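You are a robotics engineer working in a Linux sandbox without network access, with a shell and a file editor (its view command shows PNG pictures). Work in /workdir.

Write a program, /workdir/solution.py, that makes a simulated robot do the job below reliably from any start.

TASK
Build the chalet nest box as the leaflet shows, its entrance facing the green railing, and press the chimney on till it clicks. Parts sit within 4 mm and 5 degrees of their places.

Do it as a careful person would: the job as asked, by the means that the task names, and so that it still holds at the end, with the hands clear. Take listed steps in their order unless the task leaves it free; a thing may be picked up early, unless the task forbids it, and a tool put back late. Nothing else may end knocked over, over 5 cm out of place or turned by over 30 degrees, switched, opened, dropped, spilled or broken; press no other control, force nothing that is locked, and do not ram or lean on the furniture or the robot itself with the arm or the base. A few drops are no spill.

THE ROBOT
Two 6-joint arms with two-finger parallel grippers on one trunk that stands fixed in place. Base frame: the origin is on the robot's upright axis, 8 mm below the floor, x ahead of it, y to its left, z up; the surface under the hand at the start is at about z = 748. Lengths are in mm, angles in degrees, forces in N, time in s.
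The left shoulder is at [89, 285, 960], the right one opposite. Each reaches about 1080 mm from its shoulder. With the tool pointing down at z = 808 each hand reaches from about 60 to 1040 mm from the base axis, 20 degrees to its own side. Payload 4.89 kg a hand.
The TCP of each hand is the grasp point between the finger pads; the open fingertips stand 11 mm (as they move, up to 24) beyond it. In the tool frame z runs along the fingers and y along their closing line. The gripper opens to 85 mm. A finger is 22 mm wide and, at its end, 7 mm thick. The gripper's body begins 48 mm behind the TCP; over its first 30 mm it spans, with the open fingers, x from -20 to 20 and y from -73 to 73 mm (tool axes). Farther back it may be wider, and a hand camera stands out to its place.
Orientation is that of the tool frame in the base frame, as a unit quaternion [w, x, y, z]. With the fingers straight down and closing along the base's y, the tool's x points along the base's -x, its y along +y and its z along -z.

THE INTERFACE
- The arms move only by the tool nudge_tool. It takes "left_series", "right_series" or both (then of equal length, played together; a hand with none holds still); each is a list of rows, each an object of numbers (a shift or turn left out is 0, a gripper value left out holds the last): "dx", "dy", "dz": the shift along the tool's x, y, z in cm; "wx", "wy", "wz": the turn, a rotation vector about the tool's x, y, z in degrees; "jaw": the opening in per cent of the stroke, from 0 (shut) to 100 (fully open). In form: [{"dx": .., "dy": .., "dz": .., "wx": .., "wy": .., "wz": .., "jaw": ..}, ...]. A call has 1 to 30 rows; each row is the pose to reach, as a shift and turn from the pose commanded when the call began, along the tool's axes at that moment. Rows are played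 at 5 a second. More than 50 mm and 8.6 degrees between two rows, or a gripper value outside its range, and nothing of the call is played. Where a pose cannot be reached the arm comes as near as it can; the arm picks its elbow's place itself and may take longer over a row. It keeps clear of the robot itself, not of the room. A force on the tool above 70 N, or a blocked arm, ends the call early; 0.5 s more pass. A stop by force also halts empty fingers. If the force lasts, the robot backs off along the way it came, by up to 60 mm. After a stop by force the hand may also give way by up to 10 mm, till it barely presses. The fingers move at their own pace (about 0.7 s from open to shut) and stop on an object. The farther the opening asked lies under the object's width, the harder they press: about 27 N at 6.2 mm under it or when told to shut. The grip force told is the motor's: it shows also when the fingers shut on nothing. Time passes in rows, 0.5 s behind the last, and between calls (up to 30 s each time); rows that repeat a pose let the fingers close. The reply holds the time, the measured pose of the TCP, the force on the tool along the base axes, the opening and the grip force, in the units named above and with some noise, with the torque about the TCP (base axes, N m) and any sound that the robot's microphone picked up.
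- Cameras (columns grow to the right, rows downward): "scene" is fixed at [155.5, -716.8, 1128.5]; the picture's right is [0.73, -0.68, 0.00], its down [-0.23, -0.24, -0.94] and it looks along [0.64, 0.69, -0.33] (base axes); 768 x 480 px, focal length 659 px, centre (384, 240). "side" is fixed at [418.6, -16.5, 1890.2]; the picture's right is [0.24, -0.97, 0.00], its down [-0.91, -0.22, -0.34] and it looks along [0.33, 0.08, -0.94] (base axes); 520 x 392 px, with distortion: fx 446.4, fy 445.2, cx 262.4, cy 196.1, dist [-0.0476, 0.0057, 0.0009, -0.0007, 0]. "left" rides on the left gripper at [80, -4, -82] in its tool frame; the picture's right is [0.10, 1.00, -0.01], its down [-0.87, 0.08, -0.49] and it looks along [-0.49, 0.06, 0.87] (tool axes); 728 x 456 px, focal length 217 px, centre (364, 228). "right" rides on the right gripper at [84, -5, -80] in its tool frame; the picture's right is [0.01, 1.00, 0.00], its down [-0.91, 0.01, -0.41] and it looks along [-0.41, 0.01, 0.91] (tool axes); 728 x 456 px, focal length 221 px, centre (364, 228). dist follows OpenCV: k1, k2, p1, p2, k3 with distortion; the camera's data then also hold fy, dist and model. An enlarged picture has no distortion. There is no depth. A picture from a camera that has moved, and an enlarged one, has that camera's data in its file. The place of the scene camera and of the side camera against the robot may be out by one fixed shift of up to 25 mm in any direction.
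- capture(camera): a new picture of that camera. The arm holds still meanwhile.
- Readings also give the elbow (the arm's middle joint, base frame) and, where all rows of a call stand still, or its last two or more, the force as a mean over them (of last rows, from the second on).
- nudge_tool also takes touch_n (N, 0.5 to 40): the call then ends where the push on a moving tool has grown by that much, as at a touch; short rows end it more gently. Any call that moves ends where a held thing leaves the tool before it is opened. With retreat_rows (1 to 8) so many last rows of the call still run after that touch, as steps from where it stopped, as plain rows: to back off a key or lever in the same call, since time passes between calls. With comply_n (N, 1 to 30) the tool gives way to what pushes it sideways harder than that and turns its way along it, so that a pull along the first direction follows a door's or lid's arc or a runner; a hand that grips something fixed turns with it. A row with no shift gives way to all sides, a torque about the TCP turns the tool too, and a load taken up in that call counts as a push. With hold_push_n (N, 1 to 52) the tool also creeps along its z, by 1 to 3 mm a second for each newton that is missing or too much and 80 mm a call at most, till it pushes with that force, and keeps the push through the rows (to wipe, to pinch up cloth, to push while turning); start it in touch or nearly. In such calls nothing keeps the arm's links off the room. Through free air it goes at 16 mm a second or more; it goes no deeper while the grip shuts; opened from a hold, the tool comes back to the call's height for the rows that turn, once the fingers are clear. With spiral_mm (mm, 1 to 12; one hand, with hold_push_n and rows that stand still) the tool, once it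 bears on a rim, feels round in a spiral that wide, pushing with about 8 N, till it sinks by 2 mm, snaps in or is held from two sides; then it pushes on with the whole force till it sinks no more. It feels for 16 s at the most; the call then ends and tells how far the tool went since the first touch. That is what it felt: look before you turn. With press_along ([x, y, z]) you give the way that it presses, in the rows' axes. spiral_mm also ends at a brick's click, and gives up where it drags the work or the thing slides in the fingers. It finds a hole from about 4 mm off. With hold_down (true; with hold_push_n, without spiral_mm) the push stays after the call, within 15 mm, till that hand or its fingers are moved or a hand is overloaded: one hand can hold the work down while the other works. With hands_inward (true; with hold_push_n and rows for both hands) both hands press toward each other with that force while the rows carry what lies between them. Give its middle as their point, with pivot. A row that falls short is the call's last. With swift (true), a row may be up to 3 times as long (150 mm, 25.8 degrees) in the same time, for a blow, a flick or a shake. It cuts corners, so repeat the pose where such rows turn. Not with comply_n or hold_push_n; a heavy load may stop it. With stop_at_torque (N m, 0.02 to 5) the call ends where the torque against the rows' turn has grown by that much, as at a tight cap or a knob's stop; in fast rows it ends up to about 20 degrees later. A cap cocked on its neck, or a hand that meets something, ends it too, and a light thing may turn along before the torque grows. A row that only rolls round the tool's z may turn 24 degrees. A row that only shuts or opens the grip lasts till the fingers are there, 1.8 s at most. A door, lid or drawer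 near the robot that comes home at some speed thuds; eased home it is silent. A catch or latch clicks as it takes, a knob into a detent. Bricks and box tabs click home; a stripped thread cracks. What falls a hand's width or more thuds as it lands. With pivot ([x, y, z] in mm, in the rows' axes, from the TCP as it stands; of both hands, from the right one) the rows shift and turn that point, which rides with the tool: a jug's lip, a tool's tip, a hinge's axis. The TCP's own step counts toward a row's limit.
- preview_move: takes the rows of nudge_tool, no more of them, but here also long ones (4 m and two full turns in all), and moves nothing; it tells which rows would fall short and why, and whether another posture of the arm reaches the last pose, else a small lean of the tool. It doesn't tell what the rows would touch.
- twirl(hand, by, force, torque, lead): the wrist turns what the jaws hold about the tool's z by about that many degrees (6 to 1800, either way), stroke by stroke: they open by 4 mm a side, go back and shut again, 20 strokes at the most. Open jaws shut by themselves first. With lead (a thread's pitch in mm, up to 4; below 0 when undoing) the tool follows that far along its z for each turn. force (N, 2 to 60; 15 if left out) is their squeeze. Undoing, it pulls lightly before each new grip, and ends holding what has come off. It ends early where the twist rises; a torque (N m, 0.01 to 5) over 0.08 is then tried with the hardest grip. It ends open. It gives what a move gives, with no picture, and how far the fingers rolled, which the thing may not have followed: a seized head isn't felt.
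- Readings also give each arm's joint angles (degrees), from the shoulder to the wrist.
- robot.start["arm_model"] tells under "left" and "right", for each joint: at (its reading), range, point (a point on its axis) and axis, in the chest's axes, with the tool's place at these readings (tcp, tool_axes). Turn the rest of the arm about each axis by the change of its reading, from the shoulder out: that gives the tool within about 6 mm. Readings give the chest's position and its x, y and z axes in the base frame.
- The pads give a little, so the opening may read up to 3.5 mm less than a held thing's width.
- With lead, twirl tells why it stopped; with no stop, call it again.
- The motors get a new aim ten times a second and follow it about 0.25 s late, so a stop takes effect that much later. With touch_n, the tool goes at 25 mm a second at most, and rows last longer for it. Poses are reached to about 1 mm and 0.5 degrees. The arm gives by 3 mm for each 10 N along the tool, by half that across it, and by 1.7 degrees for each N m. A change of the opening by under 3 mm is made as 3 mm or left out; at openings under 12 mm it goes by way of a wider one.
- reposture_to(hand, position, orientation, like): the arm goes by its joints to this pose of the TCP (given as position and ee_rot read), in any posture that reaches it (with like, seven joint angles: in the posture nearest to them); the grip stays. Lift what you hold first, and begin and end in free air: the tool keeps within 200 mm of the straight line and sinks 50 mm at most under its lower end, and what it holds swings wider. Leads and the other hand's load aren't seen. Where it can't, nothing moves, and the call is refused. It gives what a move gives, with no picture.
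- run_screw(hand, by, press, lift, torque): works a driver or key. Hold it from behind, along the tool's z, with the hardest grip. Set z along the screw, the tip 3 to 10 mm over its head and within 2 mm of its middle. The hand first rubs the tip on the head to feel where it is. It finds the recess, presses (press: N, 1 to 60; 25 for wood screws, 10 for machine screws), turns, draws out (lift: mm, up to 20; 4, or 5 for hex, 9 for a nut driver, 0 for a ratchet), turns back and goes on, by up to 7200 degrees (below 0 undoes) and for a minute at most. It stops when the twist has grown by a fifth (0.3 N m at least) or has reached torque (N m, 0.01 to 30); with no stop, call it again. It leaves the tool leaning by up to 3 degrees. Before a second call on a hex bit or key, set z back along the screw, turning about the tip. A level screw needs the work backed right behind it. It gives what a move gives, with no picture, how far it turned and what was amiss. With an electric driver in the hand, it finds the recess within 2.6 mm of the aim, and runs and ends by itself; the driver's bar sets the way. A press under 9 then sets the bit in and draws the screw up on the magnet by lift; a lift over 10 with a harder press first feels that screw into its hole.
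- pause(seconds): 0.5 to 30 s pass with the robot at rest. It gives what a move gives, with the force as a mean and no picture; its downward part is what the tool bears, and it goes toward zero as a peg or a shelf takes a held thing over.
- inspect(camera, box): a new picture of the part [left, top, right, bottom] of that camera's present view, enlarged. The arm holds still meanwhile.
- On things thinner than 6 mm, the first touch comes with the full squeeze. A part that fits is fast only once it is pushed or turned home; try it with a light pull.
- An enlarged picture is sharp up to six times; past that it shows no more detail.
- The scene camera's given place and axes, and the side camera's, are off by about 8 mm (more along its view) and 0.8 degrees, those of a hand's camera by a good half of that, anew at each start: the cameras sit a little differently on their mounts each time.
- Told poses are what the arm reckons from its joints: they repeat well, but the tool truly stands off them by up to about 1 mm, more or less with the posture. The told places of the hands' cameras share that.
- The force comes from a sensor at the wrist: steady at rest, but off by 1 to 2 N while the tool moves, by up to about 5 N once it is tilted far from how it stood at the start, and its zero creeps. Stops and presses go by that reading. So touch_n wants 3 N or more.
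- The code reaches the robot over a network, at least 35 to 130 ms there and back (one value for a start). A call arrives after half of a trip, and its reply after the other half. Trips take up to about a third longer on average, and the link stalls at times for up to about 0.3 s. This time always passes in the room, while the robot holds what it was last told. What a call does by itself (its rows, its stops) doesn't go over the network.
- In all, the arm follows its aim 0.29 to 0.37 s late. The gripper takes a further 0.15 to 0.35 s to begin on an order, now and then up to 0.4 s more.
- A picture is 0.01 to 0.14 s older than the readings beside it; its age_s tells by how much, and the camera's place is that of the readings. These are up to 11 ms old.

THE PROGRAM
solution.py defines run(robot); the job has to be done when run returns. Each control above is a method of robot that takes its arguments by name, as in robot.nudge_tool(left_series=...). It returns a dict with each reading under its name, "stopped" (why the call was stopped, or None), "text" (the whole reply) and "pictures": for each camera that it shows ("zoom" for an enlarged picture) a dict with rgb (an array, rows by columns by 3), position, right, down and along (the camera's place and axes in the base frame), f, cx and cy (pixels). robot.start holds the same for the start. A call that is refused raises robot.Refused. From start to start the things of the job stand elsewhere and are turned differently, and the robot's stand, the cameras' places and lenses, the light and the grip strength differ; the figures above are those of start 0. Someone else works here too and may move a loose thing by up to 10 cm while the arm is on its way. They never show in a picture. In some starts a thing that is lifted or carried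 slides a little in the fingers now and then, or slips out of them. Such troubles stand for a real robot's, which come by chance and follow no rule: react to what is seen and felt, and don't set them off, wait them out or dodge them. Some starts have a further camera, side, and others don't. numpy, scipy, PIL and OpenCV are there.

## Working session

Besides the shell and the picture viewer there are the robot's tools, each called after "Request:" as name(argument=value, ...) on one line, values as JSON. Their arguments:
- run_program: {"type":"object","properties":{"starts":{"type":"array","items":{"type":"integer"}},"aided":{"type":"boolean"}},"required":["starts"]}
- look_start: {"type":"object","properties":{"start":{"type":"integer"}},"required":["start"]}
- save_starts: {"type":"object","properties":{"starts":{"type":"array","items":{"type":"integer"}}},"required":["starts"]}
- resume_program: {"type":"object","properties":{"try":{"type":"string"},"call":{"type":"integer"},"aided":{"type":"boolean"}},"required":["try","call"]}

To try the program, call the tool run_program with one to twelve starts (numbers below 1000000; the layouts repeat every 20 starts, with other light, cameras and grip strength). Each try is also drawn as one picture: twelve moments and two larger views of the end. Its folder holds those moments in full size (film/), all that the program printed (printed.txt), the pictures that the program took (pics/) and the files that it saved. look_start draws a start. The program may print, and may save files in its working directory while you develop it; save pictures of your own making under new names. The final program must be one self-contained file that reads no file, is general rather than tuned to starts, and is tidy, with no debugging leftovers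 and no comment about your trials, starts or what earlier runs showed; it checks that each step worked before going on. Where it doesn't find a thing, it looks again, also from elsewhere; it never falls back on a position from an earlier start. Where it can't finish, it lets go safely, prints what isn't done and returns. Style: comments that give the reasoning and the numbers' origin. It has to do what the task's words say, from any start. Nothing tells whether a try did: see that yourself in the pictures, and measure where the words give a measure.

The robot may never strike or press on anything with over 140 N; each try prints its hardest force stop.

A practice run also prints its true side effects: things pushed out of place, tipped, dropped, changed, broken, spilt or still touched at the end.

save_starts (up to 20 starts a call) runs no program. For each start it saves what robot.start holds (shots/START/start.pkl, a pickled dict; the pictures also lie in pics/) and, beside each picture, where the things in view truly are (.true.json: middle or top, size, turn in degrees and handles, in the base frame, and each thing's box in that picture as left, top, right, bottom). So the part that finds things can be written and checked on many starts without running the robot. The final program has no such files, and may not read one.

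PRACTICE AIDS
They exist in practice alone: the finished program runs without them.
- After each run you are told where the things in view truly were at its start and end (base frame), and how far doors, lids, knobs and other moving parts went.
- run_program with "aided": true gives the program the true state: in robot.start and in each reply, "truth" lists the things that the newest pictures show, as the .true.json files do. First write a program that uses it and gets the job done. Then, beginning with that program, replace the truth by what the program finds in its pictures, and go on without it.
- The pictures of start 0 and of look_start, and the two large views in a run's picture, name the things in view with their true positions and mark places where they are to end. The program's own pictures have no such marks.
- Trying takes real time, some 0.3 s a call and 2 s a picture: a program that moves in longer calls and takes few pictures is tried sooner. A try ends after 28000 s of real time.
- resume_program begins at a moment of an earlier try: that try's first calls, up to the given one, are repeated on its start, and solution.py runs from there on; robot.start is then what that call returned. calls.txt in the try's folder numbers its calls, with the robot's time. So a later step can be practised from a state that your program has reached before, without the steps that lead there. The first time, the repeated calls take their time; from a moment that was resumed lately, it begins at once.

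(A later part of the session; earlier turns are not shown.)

View /workdir/v/a.jpg

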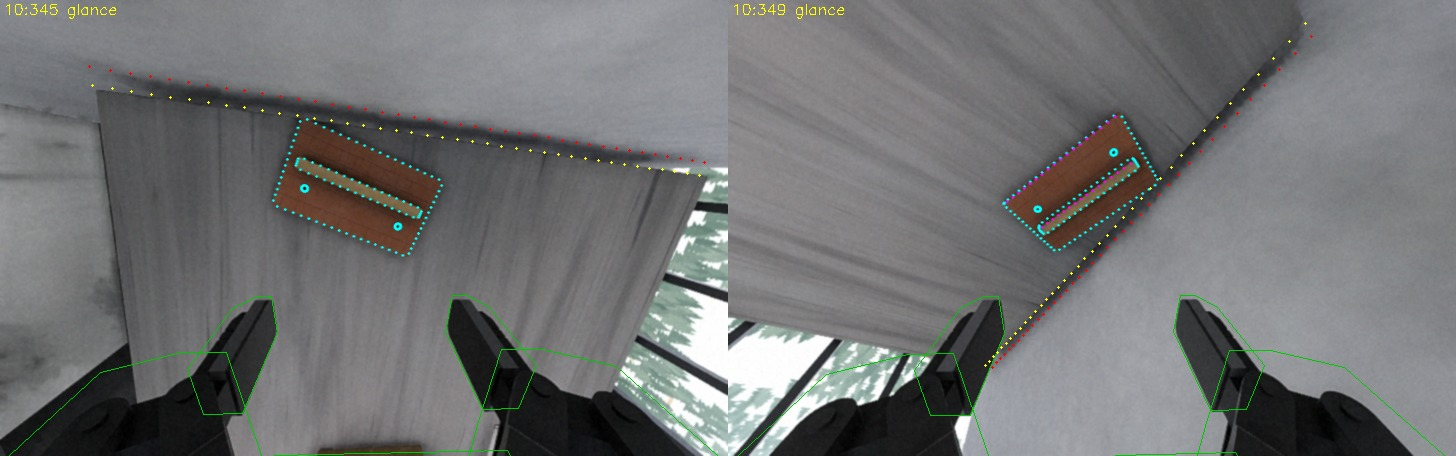

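```bash
cd /workdir && ls && wc -l src/*.py dev/*.py && cat src/10_geometry.py src/20_kit.py
```

```text
dev
exp
pics
runs
shots
solution.py
src
start0
v
   256 src/10_geometry.py
   127 src/20_kit.py
   260 src/30_vision.py
   375 src/40_search.py
   182 src/50_arms.py
   218 src/60_plans.py
   215 src/70_bench.py
   324 src/80_job.py
    35 dev/cal0.py
    77 dev/collect.py
    49 dev/data.py
    40 dev/dims.py
    39 dev/dims2.py
     8 dev/ed.py
     4 dev/film.py
     7 dev/grid.py
    49 dev/hook.py
    13 dev/huep.py
    26 dev/lay.py
    11 dev/mask.py
    32 dev/mini.py
    26 dev/mini2.py
    12 dev/mont.py
    12 dev/mos.py
    11 dev/o2.py
    11 dev/o3.py
    17 dev/ortho.py
    21 dev/reach.py
    10 dev/reach2.py
    18 dev/resume.py
    21 dev/room.py
    42 dev/rp.py
    30 dev/sfm.py
    22 dev/sm.py
  1957 dev/sol.py
    11 dev/st_meas.py
    18 dev/t2.py
    26 dev/t_cand.py
    24 dev/t_det.py
     7 dev/t_find.py
    18 dev/t_meas.py
    30 dev/t_meas2.py
     6 dev/t_occ.py
    15 dev/t_plan.py
    29 dev/t_sift.py
     8 dev/t_tab.py
    21 dev/test1.py
     7 dev/truth.py
     9 dev/zoomv.py
  4786 total
import functools
import itertools
import re
from collections import namedtuple

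import cv2
import numpy as np
from numpy.linalg import inv as inverse
from scipy.optimize import linear_sum_assignment
from scipy.spatial.transform import Rotation

# ======================================================================================
# Poses: 4 x 4 matrices, lengths in mm, angles in degrees
# ======================================================================================

UP = np.array([0.0, 0.0, 1.0])
HANDS = ("left", "right")
SIDE = {"left": 1, "right": -1}
OTHER = {"left": "right", "right": "left"}


def shift(x=0.0, y=0.0, z=0.0):
    pose = np.eye(4)
    pose[:3, 3] = x, y, z
    return pose


def turn(x=0.0, y=0.0, z=0.0):
    """The turn by a rotation vector."""
    pose = np.eye(4)
    pose[:3, :3] = cv2.Rodrigues(np.radians(np.array([x, y, z], float)))[0]
    return pose


def motion(six):
    return shift(*six[:3]) @ turn(*six[3:6])


def as_six(pose):
    return np.r_[pose[:3, 3], Rotation.from_matrix(pose[:3, :3]).as_rotvec(degrees=True)]


def pose_of(position, rotation):
    pose = shift(*position)
    pose[:3, :3] = rotation.as_matrix()
    return pose


def apply(pose, points):
    return np.asarray(points, float) @ pose[:3, :3].T + pose[:3, 3]


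def turned_about(point, rotation_vector, pose):
    """The pose, turned about a point; both the point and the turn are in the base frame."""
    return shift(*point) @ turn(*rotation_vector) @ shift(*-np.asarray(point)) @ pose


def unit(vectors):
    return vectors / np.maximum(np.linalg.norm(vectors, axis=-1, keepdims=True), 1e-9)


def dot(a, b):
    return np.einsum("...i,...i->...", a, b)


def swing(a, b):
    """The rotation vector that takes direction a to direction b by the shortest way."""
    axis = np.cross(a, b)
    return unit(axis) * np.degrees(np.arctan2(np.linalg.norm(axis), np.dot(a, b)))


def tilt(pose):
    """By how much the pose's z leans from the upright."""
    return np.degrees(np.arccos(np.clip(pose[2, 2], -1, 1)))


def heading(vector):
    return np.degrees(np.arctan2(vector[1], vector[0]))


def wrapped(angle):
    return (angle + 180.0) % 360.0 - 180.0


def lattice(*axes):
    return np.stack(np.meshgrid(*axes, indexing="ij"), -1).reshape(-1, len(axes)).astype(float)


# ======================================================================================
# Shapes: unions of convex prisms, with the edges and faces that a camera can see
# ======================================================================================


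class Prism:
    """A convex outline in (x, z), drawn out along y, with edges rounded by `rounding`."""

    def __init__(self, outline, span, colour=None, rounding=0.0, pose=np.eye(4)):
        outline = np.array(outline, float)
        count = len(outline)
        self.colour, self.rounding = colour, rounding
        near, far = (apply(pose, np.insert(outline, 1, y, axis=1)) for y in span)
        self.corners = np.vstack([near, far])
        self.faces = [np.array([near[i], near[(i + 1) % count], far[(i + 1) % count], far[i]])
                      for i in range(count)] + [near, far]
        planes = []
        for face in self.faces:
            normal = unit(np.cross(face[1] - face[0], face[2] - face[1]))
            normal *= np.sign(normal @ (face[0] - self.corners.mean(0)))
            planes.append(np.r_[normal, -normal @ face[0]])
        self.planes = np.array(planes)
        normals = self.planes[:, :3]
        self.edges = []
        for i in range(count):
            j = (i + 1) % count
            self.edges += [(near[i], near[j], normals[i], normals[-2]),
                           (far[i], far[j], normals[i], normals[-1]),
                           (near[j], far[j], normals[i], normals[j])]


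def block(xs, ys, zs, colour=None, rounding=0.0, pose=np.eye(4)):
    outline = [(xs[0], zs[0]), (xs[1], zs[0]), (xs[1], zs[1]), (xs[0], zs[1])]
    return Prism(outline, ys, colour, rounding, pose)


class Shape:
    """Prisms and flat circles (pose with z out of the face, radius, colour round about)."""

    def __init__(self, prisms, circles=(), visible=True):
        self.prisms = prisms
        most = max(len(prism.planes) for prism in prisms)
        self.planes = np.array([np.resize(prism.planes, (most, 4)) for prism in prisms], np.float32)
        self.corners = np.vstack([prism.corners for prism in prisms])
        self.low, self.high = self.corners.min(0), self.corners.max(0)
        self.middle = (self.low + self.high) / 2
        self.radius = np.linalg.norm(self.high - self.middle)
        if visible:
            self._sample_edges(circles)
            self._sample_faces()

    def _heights(self, points):
        """How far each point lies outside each plane: prisms x faces x points."""
        return self.planes[..., :3] @ np.asarray(points, np.float32).T + self.planes[..., 3:]

    def distance(self, points):
        """A lower bound of the distance to the shape, below 0 inside it."""
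        return self._heights(points).max(1).min(0)

    def blocks(self, eye, points, margin):
        """Whether the shape, grown by the margin, lies between the eye and each point."""
        rays = points - eye
        with np.errstate(divide="ignore", invalid="ignore"):
            a, b = (self.low - margin - eye) / rays, (self.high + margin - eye) / rays
            hit = np.maximum(np.minimum(a, b).max(1), 0) < np.minimum(np.maximum(a, b).min(1), 1)
            if hit.any():
                start, end = self._heights(eye[None]) - margin, self._heights(points[hit]) - margin
                cut = start / (start - end)
                enter = np.where(start >= end, cut, 0).max(1, initial=0)
                leave = np.where(start < end, cut, 1).min(1, initial=1)
                hit[hit] = (enter < leave).any(0)
        return hit

    def _sample_edges(self, circles):
        """Points along the edges, each with its tangent and the normals of its two faces."""
        rows = []
        for prism in self.prisms:
            alike = Shape([p for p in self.prisms if p.colour == prism.colour], visible=False)
            for start, end, first, second in prism.edges:
                length = np.linalg.norm(end - start)
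                if length < 5:
                    continue
                # Short edges are sampled more densely: they alone fix a part along its length.
                count = int(round(1.3 * np.sqrt(length - 3)))
                tangent = (end - start) / length
                points = start + np.outer(1.5 + (np.arange(count) + 0.5) / count * (length - 3), tangent)
                probes = [points + 0.3 * way for way in (first - second, second - first, first + second)]
                free = np.array([self.distance(probe) > 0 for probe in probes])
                seam = np.any([alike.distance(probe) <= 0 for probe in probes], 0)
                for point, open_ in zip(points[~seam], free.T[~seam]):
                    if open_.all():
                        faces, rounding = (first, second, first + second), prism.rounding
                    elif open_[0] != open_[1]:    # where it stands on something of another colour
                        faces, rounding = ((first, first, second) if open_[0] else (second, second, first)), 0
                    else:
                        continue
                    rows.append((point, tangent, *faces, rounding, COLOURS.index(prism.colour)))
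        for pose, radius, colour in circles:
            for angle in np.arange(0, 360, 24):
                spoke = pose @ turn(z=angle)
                rows.append((apply(spoke, [radius, 0, 0]), spoke[:3, 1], spoke[:3, 2], spoke[:3, 2],
                             -spoke[:3, 0], 0, COLOURS.index(colour)))
        (self.edge, self.tangent, self.first, self.second, self.outward, self.rounding,
         self.edge_colour) = map(np.array, zip(*rows))

    def _sample_faces(self):
        """Points on the open faces, clear of their edges, with normal and colour."""
        rows = []
        for prism in self.prisms:
            for face, plane in zip(prism.faces, prism.planes):
                along = unit(face[1] - face[0])
                axes = np.array([along, np.cross(plane[:3], along)])
                flat = (face - face[0]) @ axes.T
                size = np.ptp(flat, axis=0)
                counts = np.maximum(np.sqrt(size) * 0.8 - 0.8, 1).astype(int)
                grid = lattice(*[(np.arange(n) + 0.5) / n for n in counts]) * size + flat.min(0)
                points = face[0] + grid @ axes
                rim = np.sort(points @ prism.planes[:, :3].T + prism.planes[:, 3], 1)[:, -2]
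                for point in points[(rim < -1.6) & (self.distance(points + plane[:3]) > 0.5)]:
                    rows.append((point, plane[:3], COLOURS.index(prism.colour)))
        self.skin, self.skin_normal, self.skin_colour = map(np.array, zip(*rows))

    def contour(self, eye):
        """The edges that face the eye: sample numbers, points, outward ways, which are outlines.

        A rounded edge shows where the line of sight grazes it, or, with both of its faces in
        view, half way round.
        """
        sight = unit(eye - self.edge)
        facing = np.array([dot(self.first, sight), dot(self.second, sight)])
        outward = unit(np.cross(self.tangent, sight))
        outward *= np.where(dot(outward, self.outward) < 0, -1, 1)[:, None]
        both = self.first + self.second
        cosine = dot(self.first, self.second)
        outline = (facing.min(0) < 0.04) | (cosine > 0.999)
        rim = np.where(outline[:, None], outward, unit(both))
        points = self.edge + self.rounding[:, None] * (rim - both / (1 + cosine)[:, None])
        seen = np.flatnonzero((facing.max(0) > 0.08) & (np.abs(dot(self.tangent, sight)) < 0.95))
        seen = seen[~self.blocks(eye, self.edge[seen] + 0.4 * unit(both[seen]), 0.0)]
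        return seen, points[seen], outward[seen], outline[seen]


class Body:
    """A shape at a pose."""

    def __init__(self, kind, shape, pose, margin=0.8):
        self.kind, self.shape, self.pose = kind, shape, pose
        self.margin = margin    # edges that it all but hides are not used either

    def at(self, pose):
        return Body(self.kind, self.shape, pose, self.margin)

    @property
    def middle(self):
        return apply(self.pose, self.shape.middle)

    @property
    def corners(self):
        return apply(self.pose, self.shape.corners)

    def distance(self, points):
        return self.shape.distance(apply(inverse(self.pose), points))

    def hides(self, eye, points):
        back = inverse(self.pose)
        return self.shape.blocks(apply(back, eye), apply(back, points), self.margin)


# ======================================================================================
# The kit.  Its sizes were measured in rectified close pictures and are given for a kit whose
# long logs are 180 mm long; a kit is larger or smaller as a whole, by a factor that is
# measured at the start.  Each part has x along it, y across it and z up from its foot.
# ======================================================================================

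# A hue is (log red/green, log green/blue), less that of the grey table.  Each material has a
# sector of that plane: (least and most strength, least and most angle).  The sectors are wide,
# since light and paint vary; parts are told apart by their shape.
SECTORS = {"pale": (0.075, 0.50, 8, 112), "brown": (0.15, 1.00, 8, 92), "red": (0.27, 1.50, -35, 48),
           "green": (0.12, 1.00, 112, 195), "grey": (-1.0, 0.12, -400, 400), "paper": (-1.0, 0.25, -400, 400)}
COLOURS = list(SECTORS)

THICK = (-7.0, 7.0)                    # logs, gables and ridge beam alike
NOTCH_HALF, NOTCH_DEPTH = 7.8, 10.2    # so a joint has 0.8 mm of play to either side
LOG_HEIGHT = 40.0
CORNER_X, CORNER_Y = 68.0, 55.0        # the walls' crossings, from the middle of the box
DECK = 26.0                            # the floor's top; its railing stands at +x
PITCH, APEX = 35.0, 65.1               # a gable's slopes, and the height at which they would meet
PEG_DOWN, PEG_LENGTH = 49.0, 9.5       # a peg stands square to the slope, so far down from the apex
RING_HEIGHT, RING_RADIUS = 27.3, 16.5  # the green ring round the entrance, on both faces
RIDGE_SEAT, RIDGE_NOTCH, RIDGE_HEIGHT, TENON = 51.6, 6.0, 32.0, 13.0
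HOLE_Y, BATTEN_Y = 22.0, -6.0          # from a roof board's middle toward the ridge


class Kit:
    """The parts' shapes at one scale, and the leaflet's steps."""

    def __init__(self, scale):
        self.scale = scale
        gable = self._gable()
        self.shapes = {"floor": self._floor(), "long log": self._log(90, CORNER_X, "brown"),
                       "short log": self._log(75, CORNER_Y, "pale"), "entrance gable": gable,
                       "plain gable": gable, "ridge beam": self._ridge(), "roof board": self._board(),
                       "chimney": self._chimney()}
        self.steps = [(kind, self.scaled(place)) for kind, place in self._leaflet()]

    def scaled(self, pose):
        return shift(*pose[:3, 3] * (self.scale - 1)) @ pose

    def body(self, kind, pose):
        return Body(kind, self.shapes[kind], pose)

    @staticmethod
    def _leaflet():
        """Each part with its place on the floor, in order; each course lies half a log higher."""
        sides = [shift(y=way * CORNER_Y) for way in (1, -1)]
        ends = [shift(x=way * CORNER_X) @ turn(z=90) for way in (1, -1)]
        for course in range(5):
            for wall in ends if course % 2 else sides:
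                yield "short log" if course % 2 else "long log", shift(z=DECK + course * LOG_HEIGHT / 2) @ wall
        eaves = shift(z=DECK + 5 * LOG_HEIGHT / 2)
        yield "entrance gable", eaves @ ends[0]
        yield "plain gable", eaves @ ends[1]
        ridge = eaves @ shift(z=RIDGE_SEAT - RIDGE_NOTCH)
        yield "ridge beam", ridge
        for yaw in (0, 180):
            yield "roof board", eaves @ shift(z=APEX) @ turn(z=yaw) @ turn(x=PITCH) @ shift(y=-PEG_DOWN - HOLE_Y)
        yield "chimney", ridge @ shift(z=RIDGE_HEIGHT)

    def _bar(self, xs, ys, zs, colour, rounding=0.0, pose=np.eye(4)):
        return block(*np.array([xs, ys, zs]) * self.scale, colour, rounding, self.scaled(pose))

    def _beside_notches(self, half, notch, *looks):
        spans = [(-half, -notch - NOTCH_HALF), (NOTCH_HALF - notch, notch - NOTCH_HALF), (notch + NOTCH_HALF, half)]
        return [self._bar(span, THICK, *looks) for span in spans]

    def _at_notches(self, notch, *looks):
        return [self._bar((x - NOTCH_HALF, x + NOTCH_HALF), THICK, *looks) for x in (-notch, notch)]

    def _log(self, half, notch, colour):
        return Shape(self._beside_notches(half, notch, (0, LOG_HEIGHT), colour, 1.4)
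                     + self._at_notches(notch, (NOTCH_DEPTH, LOG_HEIGHT - NOTCH_DEPTH), colour, 0.3))

    def _floor(self):
        prisms = [self._bar((-99.6, 129.7), (-95, 95), (1.6, DECK), "brown", 1.5),
                  self._bar((118, 125.3), (-85, 85), (49, 52.3), "green", 0.5)]
        prisms += [self._bar((119, 123), (y - 4.8, y + 4.8), (DECK, 49), "green") for y in range(-80, 81, 20)]
        for way in (1, -1):    # the sills are the upper halves of short logs
            sill = shift(way * CORNER_X, 0, DECK) @ turn(z=90)
            prisms += self._beside_notches(75, CORNER_Y, (0, LOG_HEIGHT / 2), "pale", 1.4, sill)
            prisms += self._at_notches(CORNER_Y, (0, LOG_HEIGHT / 2 - NOTCH_DEPTH), "pale", 0.3, sill)
        return Shape(prisms)

    def _gable(self):
        prisms = self._beside_notches(75, CORNER_Y, (0, NOTCH_DEPTH), "pale", 1)
        prisms.append(self._bar((-NOTCH_HALF, NOTCH_HALF), THICK, (NOTCH_DEPTH, RIDGE_SEAT), "pale", 0.3))
        slope = [(x, APEX - x * np.tan(np.radians(PITCH))) for x in (75, NOTCH_HALF)]
        half = np.array([(NOTCH_HALF, NOTCH_DEPTH), (75, NOTCH_DEPTH)] + slope) * self.scale
        for way in (1, -1):
            peg = shift(z=APEX) @ turn(y=way * PITCH) @ shift(x=way * PEG_DOWN)
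            prisms += [Prism(half * [way, 1], np.array(THICK) * self.scale, "pale", 1),
                       self._bar((-3, 3), (-3, 3), (0, PEG_LENGTH), "brown", 2.2, peg)]
        return Shape(prisms)

    def _ridge(self):
        return Shape(self._beside_notches(100, CORNER_X, (0, RIDGE_NOTCH), "green", 1)
                     + [self._bar((-100, 100), THICK, (RIDGE_NOTCH, RIDGE_HEIGHT), "green", 1),
                        self._bar((-5, 5), (-5, 5), (RIDGE_HEIGHT, RIDGE_HEIGHT + TENON), "brown", 1.5)])

    def _board(self):
        holes = [(self.scaled(shift(way * CORNER_X, HOLE_Y, 8)), 4 * self.scale, "red") for way in (1, -1)]
        return Shape([self._bar((-100, 100), (-58, 58), (0, 8), "red", 0.5),
                      self._bar((-85, 85), np.add(THICK, BATTEN_Y), (8, 22), "brown", 1.5)], holes)

    def _chimney(self):
        return Shape([self._bar((-14, 14), (-14, 14), (0, 33), "grey", 0.8),
                      self._bar((-16, 16), (-16, 16), (33, 37), "red", 0.8)])


def fingertip(gap):
    """How far the fingertips stand beyond the TCP: they swing on 57 mm links, 11 to 24 mm."""
    return np.sqrt(57.0 ** 2 - (gap / 2 - 6.0) ** 2) - 33.0


def gripper_shape(gap):
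    """The gripper in the tool frame, as measured in a picture taken along its x."""
    inner, tip = gap / 2, fingertip(gap)
    prisms = [block((-37, 37), (-40, 40), (-200, -85)), block((-16, 16), (-30, 30), (-85, -49))]
    for way in (90, -90):
        finger = [(inner, tip), (inner + 7, tip), (inner + 13.5, tip - 8), (inner + 13.5, tip - 36), (inner, tip - 36)]
        knuckle = [(inner, tip - 36), (inner + 13.5, tip - 36), (inner + 31, tip - 42), (68 + gap / 17, -68),
                   (60, -85), (min(inner, 6), -85), (min(inner, 6), -70)]
        prisms += [Prism(finger, (-11, 11), pose=turn(z=way)), Prism(knuckle, (-18, 18), pose=turn(z=way))]
    return Shape(prisms, visible=False)
```

```bash
cd /workdir && cat src/30_vision.py
```

```text
# ======================================================================================
# Pictures, and the fitting of a shape's edges to the edges in them
# ======================================================================================


def hue_of(rgb):
    """Colour without brightness; the offset keeps the grain of dark pixels down."""
    logs = np.log(np.asarray(rgb, np.float32) + 6.0)
    return np.stack([logs[..., 0] - logs[..., 1], logs[..., 1] - logs[..., 2]], -1)


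class Camera:
    """What is learnt about one camera at this start."""

    def __init__(self):
        self.mount = np.eye(4)    # from the place it is told to have to its true place
        self.grey = None          # the hue in which it shows the table


class Picture:
    def __init__(self, data, camera, screens=()):
        self.camera = camera
        self.screens = list(screens)    # the robot's own hands, as they stood
        self.rgb = cv2.GaussianBlur(np.asarray(data["rgb"], np.float32), (0, 0), 0.7)
        self.size = np.array(self.rgb.shape[1::-1])
        self.focal = data["f"]
        self.centre = np.array([data["cx"], data["cy"]]) - 0.5    # pixel 0 spans 0 to 1
        axes = np.array([data["right"], data["down"], data["along"]]).T
        self.told = pose_of(data["position"], Rotation.from_matrix(axes))

    @property
    def pose(self):
        return self.told @ self.camera.mount

    @property
    def eye(self):
        return self.pose[:3, 3]

    def project(self, points):
        local = apply(inverse(self.pose), points)
        depth = np.maximum(local[..., 2], 1.0)
        return self.centre + self.focal * local[..., :2] / depth[..., None], depth

    def rays(self, pixels):
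        return unit(np.c_[(pixels - self.centre) / self.focal, np.ones(len(pixels))])

    def frames(self, points, border=3):
        pixels, depth = self.project(points)
        return (depth > 20) & (pixels > border).all(-1) & (pixels < self.size - 1 - border).all(-1)

    def shows(self, points, others=()):
        seen, eye = self.frames(points), self.eye
        for body in self.screens + list(others):
            if seen.any():
                seen[seen] = ~body.hides(eye, points[seen])
        return seen

    def sample(self, pixels):
        """The colours at a two-dimensional array of pixels."""
        return cv2.remap(self.rgb, pixels.astype(np.float32), None, cv2.INTER_LINEAR,
                         borderMode=cv2.BORDER_REPLICATE)

    def likeness(self, rgb, colour):
        """How well colours suit a material (its number in COLOURS), from 0 to 1."""
        least, most, first, last = np.moveaxis(np.array(list(SECTORS.values()), np.float32)[colour], -1, 0)
        hue = hue_of(rgb) - self.camera.grey
        strength = np.hypot(hue[..., 0], hue[..., 1])
        angle = (np.degrees(np.arctan2(hue[..., 1], hue[..., 0])) + 90) % 360 - 90
        fits = (ramp(strength - least, 0.05) * ramp(most - strength, 0.05)
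                * ramp(angle - first, 12) * ramp(last - angle, 12))
        # In strong light the tops of pale parts burn out and lose their hue.
        return np.maximum(fits, ramp(rgb[..., 1] - 238, 10) * (colour == COLOURS.index("pale")))


def ramp(value, width):
    """A soft step at 0."""
    return np.clip(value / width + 0.5, 0, 1)


class Edges:
    """For each visible edge point of a body, the picture's edges on a line across it."""

    # Brightness and two colour differences: shadows change the first alone, so it counts less.
    CHANNELS = np.array([[1 / 3, 1 / 3, 1 / 3], [1.5, -1.5, 0], [0, 1.5, -1.5]], np.float32)

    def __init__(self, picture, body, others, reach):
        shape, rotation = body.shape, body.pose[:3, :3]
        index, points, outward, outline = shape.contour(apply(inverse(body.pose), picture.eye))
        points = apply(body.pose, points)
        seen = picture.shows(points, others)
        self.picture, self.count = picture, int(seen.sum())
        self.index, self.points, self.outline = index[seen], points[seen], outline[seen]
        if not self.count:
            return
        self.outward = outward[seen] @ rotation.T
        self.pixels = picture.project(self.points)[0]
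        along = unit(picture.project(self.points + shape.tangent[self.index] @ rotation.T)[0] - self.pixels)
        step = picture.project(self.points + self.outward)[0] - self.pixels
        step -= along * dot(step, along)[:, None]
        self.per_mm = np.linalg.norm(step, axis=1)
        self.across = unit(step)
        self.half = int(np.clip(reach * np.median(self.per_mm), 3, 90)) + 3
        line = np.arange(-self.half, self.half + 1)
        pixels = self.pixels[:, None] + line[None, :, None] * self.across[:, None]
        rgb = sum(picture.sample(pixels + side * along[:, None]) for side in (-1.2, 0, 1.2)) / 3
        slope = np.linalg.norm(np.gradient(rgb @ self.CHANNELS.T, axis=1), axis=2)

        # An edge is a peak of the slope, placed between pixels by a parabola.  It counts by its
        # contrast, and by how well the colour just inside it suits the part.
        before, after = np.roll(slope, 1, 1), np.roll(slope, -1, 1)
        contrast = slope / (rgb.mean(2) + 30)
        peak = (slope > before) & (slope >= after) & (np.abs(line) < self.half - 1)
        inside = picture.likeness(np.roll(rgb, 2, 1), shape.edge_colour[self.index][:, None])
        self.merit = peak * contrast ** 2 / (contrast ** 2 + 0.04 ** 2) * (0.1 + 0.9 * inside)
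        place = line + 0.5 * (after - before) / np.maximum(2 * slope - before - after, 1e-6)
        best = np.argsort(-self.merit, axis=1)[:, :6]
        self.peak_merit = np.take_along_axis(self.merit, best, 1)
        self.peak_offset = np.take_along_axis(place * peak, best, 1) / self.per_mm[:, None]

    def rates(self, frame):
        """How each edge point moves outward (mm) per mm and degree of a motion in that frame."""
        lever = np.radians(np.cross(self.points - frame[:3, 3], self.outward))
        return np.hstack([self.outward @ frame[:3, :3], lever @ frame[:3, :3]])

    def match(self, expected, tolerance):
        """The offset (mm) of the best edge near each expected offset, and how good it is."""
        spread = np.hypot(tolerance, 0.7 / self.per_mm)[:, None]
        merit = self.peak_merit * np.exp(-0.5 * ((self.peak_offset - np.reshape(expected, (-1, 1))) / spread) ** 2)
        best = merit.argmax(1)[:, None]
        return np.take_along_axis(self.peak_offset, best, 1)[:, 0], np.take_along_axis(merit, best, 1)[:, 0]

    def weights(self, merit):
        """1 / variance.  Where a crease shows depends on the light, so outlines count more."""
        return merit / (np.where(self.outline, 0.4, 0.9) ** 2 + (0.6 / self.per_mm) ** 2)

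    def votes(self, offsets, tolerance):
        """The summed merit of the edges near each row of offsets (trials x points, mm)."""
        blur = max(tolerance * np.median(self.per_mm), 0.8)
        soft = cv2.GaussianBlur(self.merit.astype(np.float32), (2 * int(3 * blur) + 1, 1), blur)
        soft = np.minimum(soft * blur * 2.5, 1) * np.where(self.outline, 1, 0.4)[:, None].astype(np.float32)
        soft[:, [0, -1]] = 0
        column = np.clip(offsets * self.per_mm.astype(np.float32) + self.half + 0.5, 0, 2 * self.half)
        return soft[np.arange(self.count), column.astype(np.int32)].sum(1)


def settle(edges, rates, doubt, start, drift, tolerances):
    """Robust least squares for parameters that move the edges at the given rates.

    `doubt` is each parameter's standard deviation before the pictures, `drift` how far it has
    already been taken from that first guess.
    """
    answer, firmness = np.array(start, float), 1 / np.square(doubt)
    for tolerance in tolerances:
        matrix, pull = np.diag(firmness), -firmness * drift
        for found, rate in zip(edges, rates):
            offset, merit = found.match(rate @ answer, tolerance)
            weighted = rate.T * found.weights(merit)
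            matrix, pull = matrix + weighted @ rate, pull + weighted @ offset
        answer = np.linalg.solve(matrix, pull)
    return answer


def best_trial(edges, rates, spans, steps, tolerance):
    """The best parameters on a grid, which a nearby wrong edge cannot trap."""
    trials = lattice(*[np.arange(-int(span / step), int(span / step) + 1) * step
                       for span, step in zip(spans, steps)]).astype(np.float32)
    score = sum(found.votes(trials @ rate.T.astype(np.float32), tolerance) for found, rate in zip(edges, rates))
    return trials[np.argmax(score * (1 - 0.01 * np.square(trials / spans).sum(1)))]


# Standard deviations (mm, degrees) along and about x, y, z before a fit.
ON_TABLE = np.array([10, 10, 0.05, 0.01, 0.01, 10])
FREE = np.array([10, 10, 10, 10, 10, 10.0])


def edges_in(pictures, body, others, reach):
    found = [Edges(picture, body, others, reach) for picture in pictures]
    return [edges for edges in found if edges.count >= 6]


def fit_motion(bodies, pictures, others, frame, doubt, search=None):
    """The motion (in the base frame) that lays the bodies' edges on those in the pictures.

    `search` is how far each of the six motions in `frame` is tried on a grid first.
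    """
    moved, drift = np.eye(4), np.zeros(6)
    rounds = [(2.5, (1.2, 0.9, 0.7, 0.5)), (1.5, (0.5, 0.4, 0.4))]
    if search is not None:
        search = np.array(search, float)
        tried = np.flatnonzero(search)
        lever = np.repeat([1, np.radians(0.7 * bodies[0].shape.radius)], 3)[tried]
        # The grid is as fine as about 4000 trials allow.
        step = max(1.0, (np.prod(2 * search[tried] * lever) / 4000) ** (1 / len(tried)))
        rounds.insert(0, (np.linalg.norm(search[tried] * lever), (step, step, 0.7 * step)))
    for reach, tolerances in rounds:
        now = [body.at(moved @ body.pose) for body in bodies]
        edges = [found for body in now for found in edges_in(pictures, body, without(now, body) + others, reach)]
        if not edges:
            break
        rates, start = [found.rates(moved @ frame) for found in edges], np.zeros(6)
        if search is not None:
            start[tried] = best_trial(edges, [rate[:, tried] for rate in rates], search[tried],
                                      step / lever, 0.6 * step)
            search = None
        change = settle(edges, rates, doubt, start, drift, tolerances)
        drift += change
        moved = moved @ frame @ motion(change) @ inverse(frame)
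    return moved


def fit(body, pictures, others, doubt, search=None):
    """One body, fitted by motions in a level frame at its middle that is headed along it."""
    frame = shift(*body.middle) @ turn(z=heading(body.pose[:3, 0]))
    return body.at(fit_motion([body], pictures, others, frame, doubt, search) @ body.pose)


def colour_votes(body, pictures, others):
    """How well each visible point of the body's surface has its colour."""
    shape, votes = body.shape, []
    normals = shape.skin_normal @ body.pose[:3, :3].T
    points = apply(body.pose, shape.skin) + normals
    for picture in pictures:
        seen = dot(normals, unit(picture.eye - points)) > 0.25
        seen[seen] = picture.shows(points[seen], [body] + list(others))
        if seen.any():
            rgb = picture.sample(picture.project((points - normals)[seen])[0][None])[0]
            votes += list(picture.likeness(rgb, shape.skin_colour[seen]))
    return votes


def well_seen(body, pictures, others):
    """A free view shows about 0.4 of a part's surface."""
    return len(colour_votes(body, pictures, others)) > 0.25 * len(body.shape.skin)


def joint_support(bodies, pictures, others):
    """How well the pictures bear out what they show of the bodies, by outline and colour: 0 to 1."""
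    merits, votes = [0, 0, 0], [0]    # a few points alone prove nothing
    for body in bodies:
        around = without(bodies, body) + others
        votes += colour_votes(body, pictures, around)
        for found in edges_in(pictures, body, around, 1.5):
            merits += list(found.match(0, 0.5)[1][found.outline])
    return np.mean(merits) * np.mean(votes)


def support(body, pictures, others):
    return joint_support([body], pictures, others)


def best_pictures(pictures, body, count):
    """Those that show the most of the body, and largest."""
    points = apply(body.pose, body.shape.skin[::3])

    def worth(picture):
        return picture.shows(points).mean() ** 2 * picture.focal ** 0.5 / np.linalg.norm(picture.eye - body.middle)

    return sorted(pictures, key=worth)[-count:]
```

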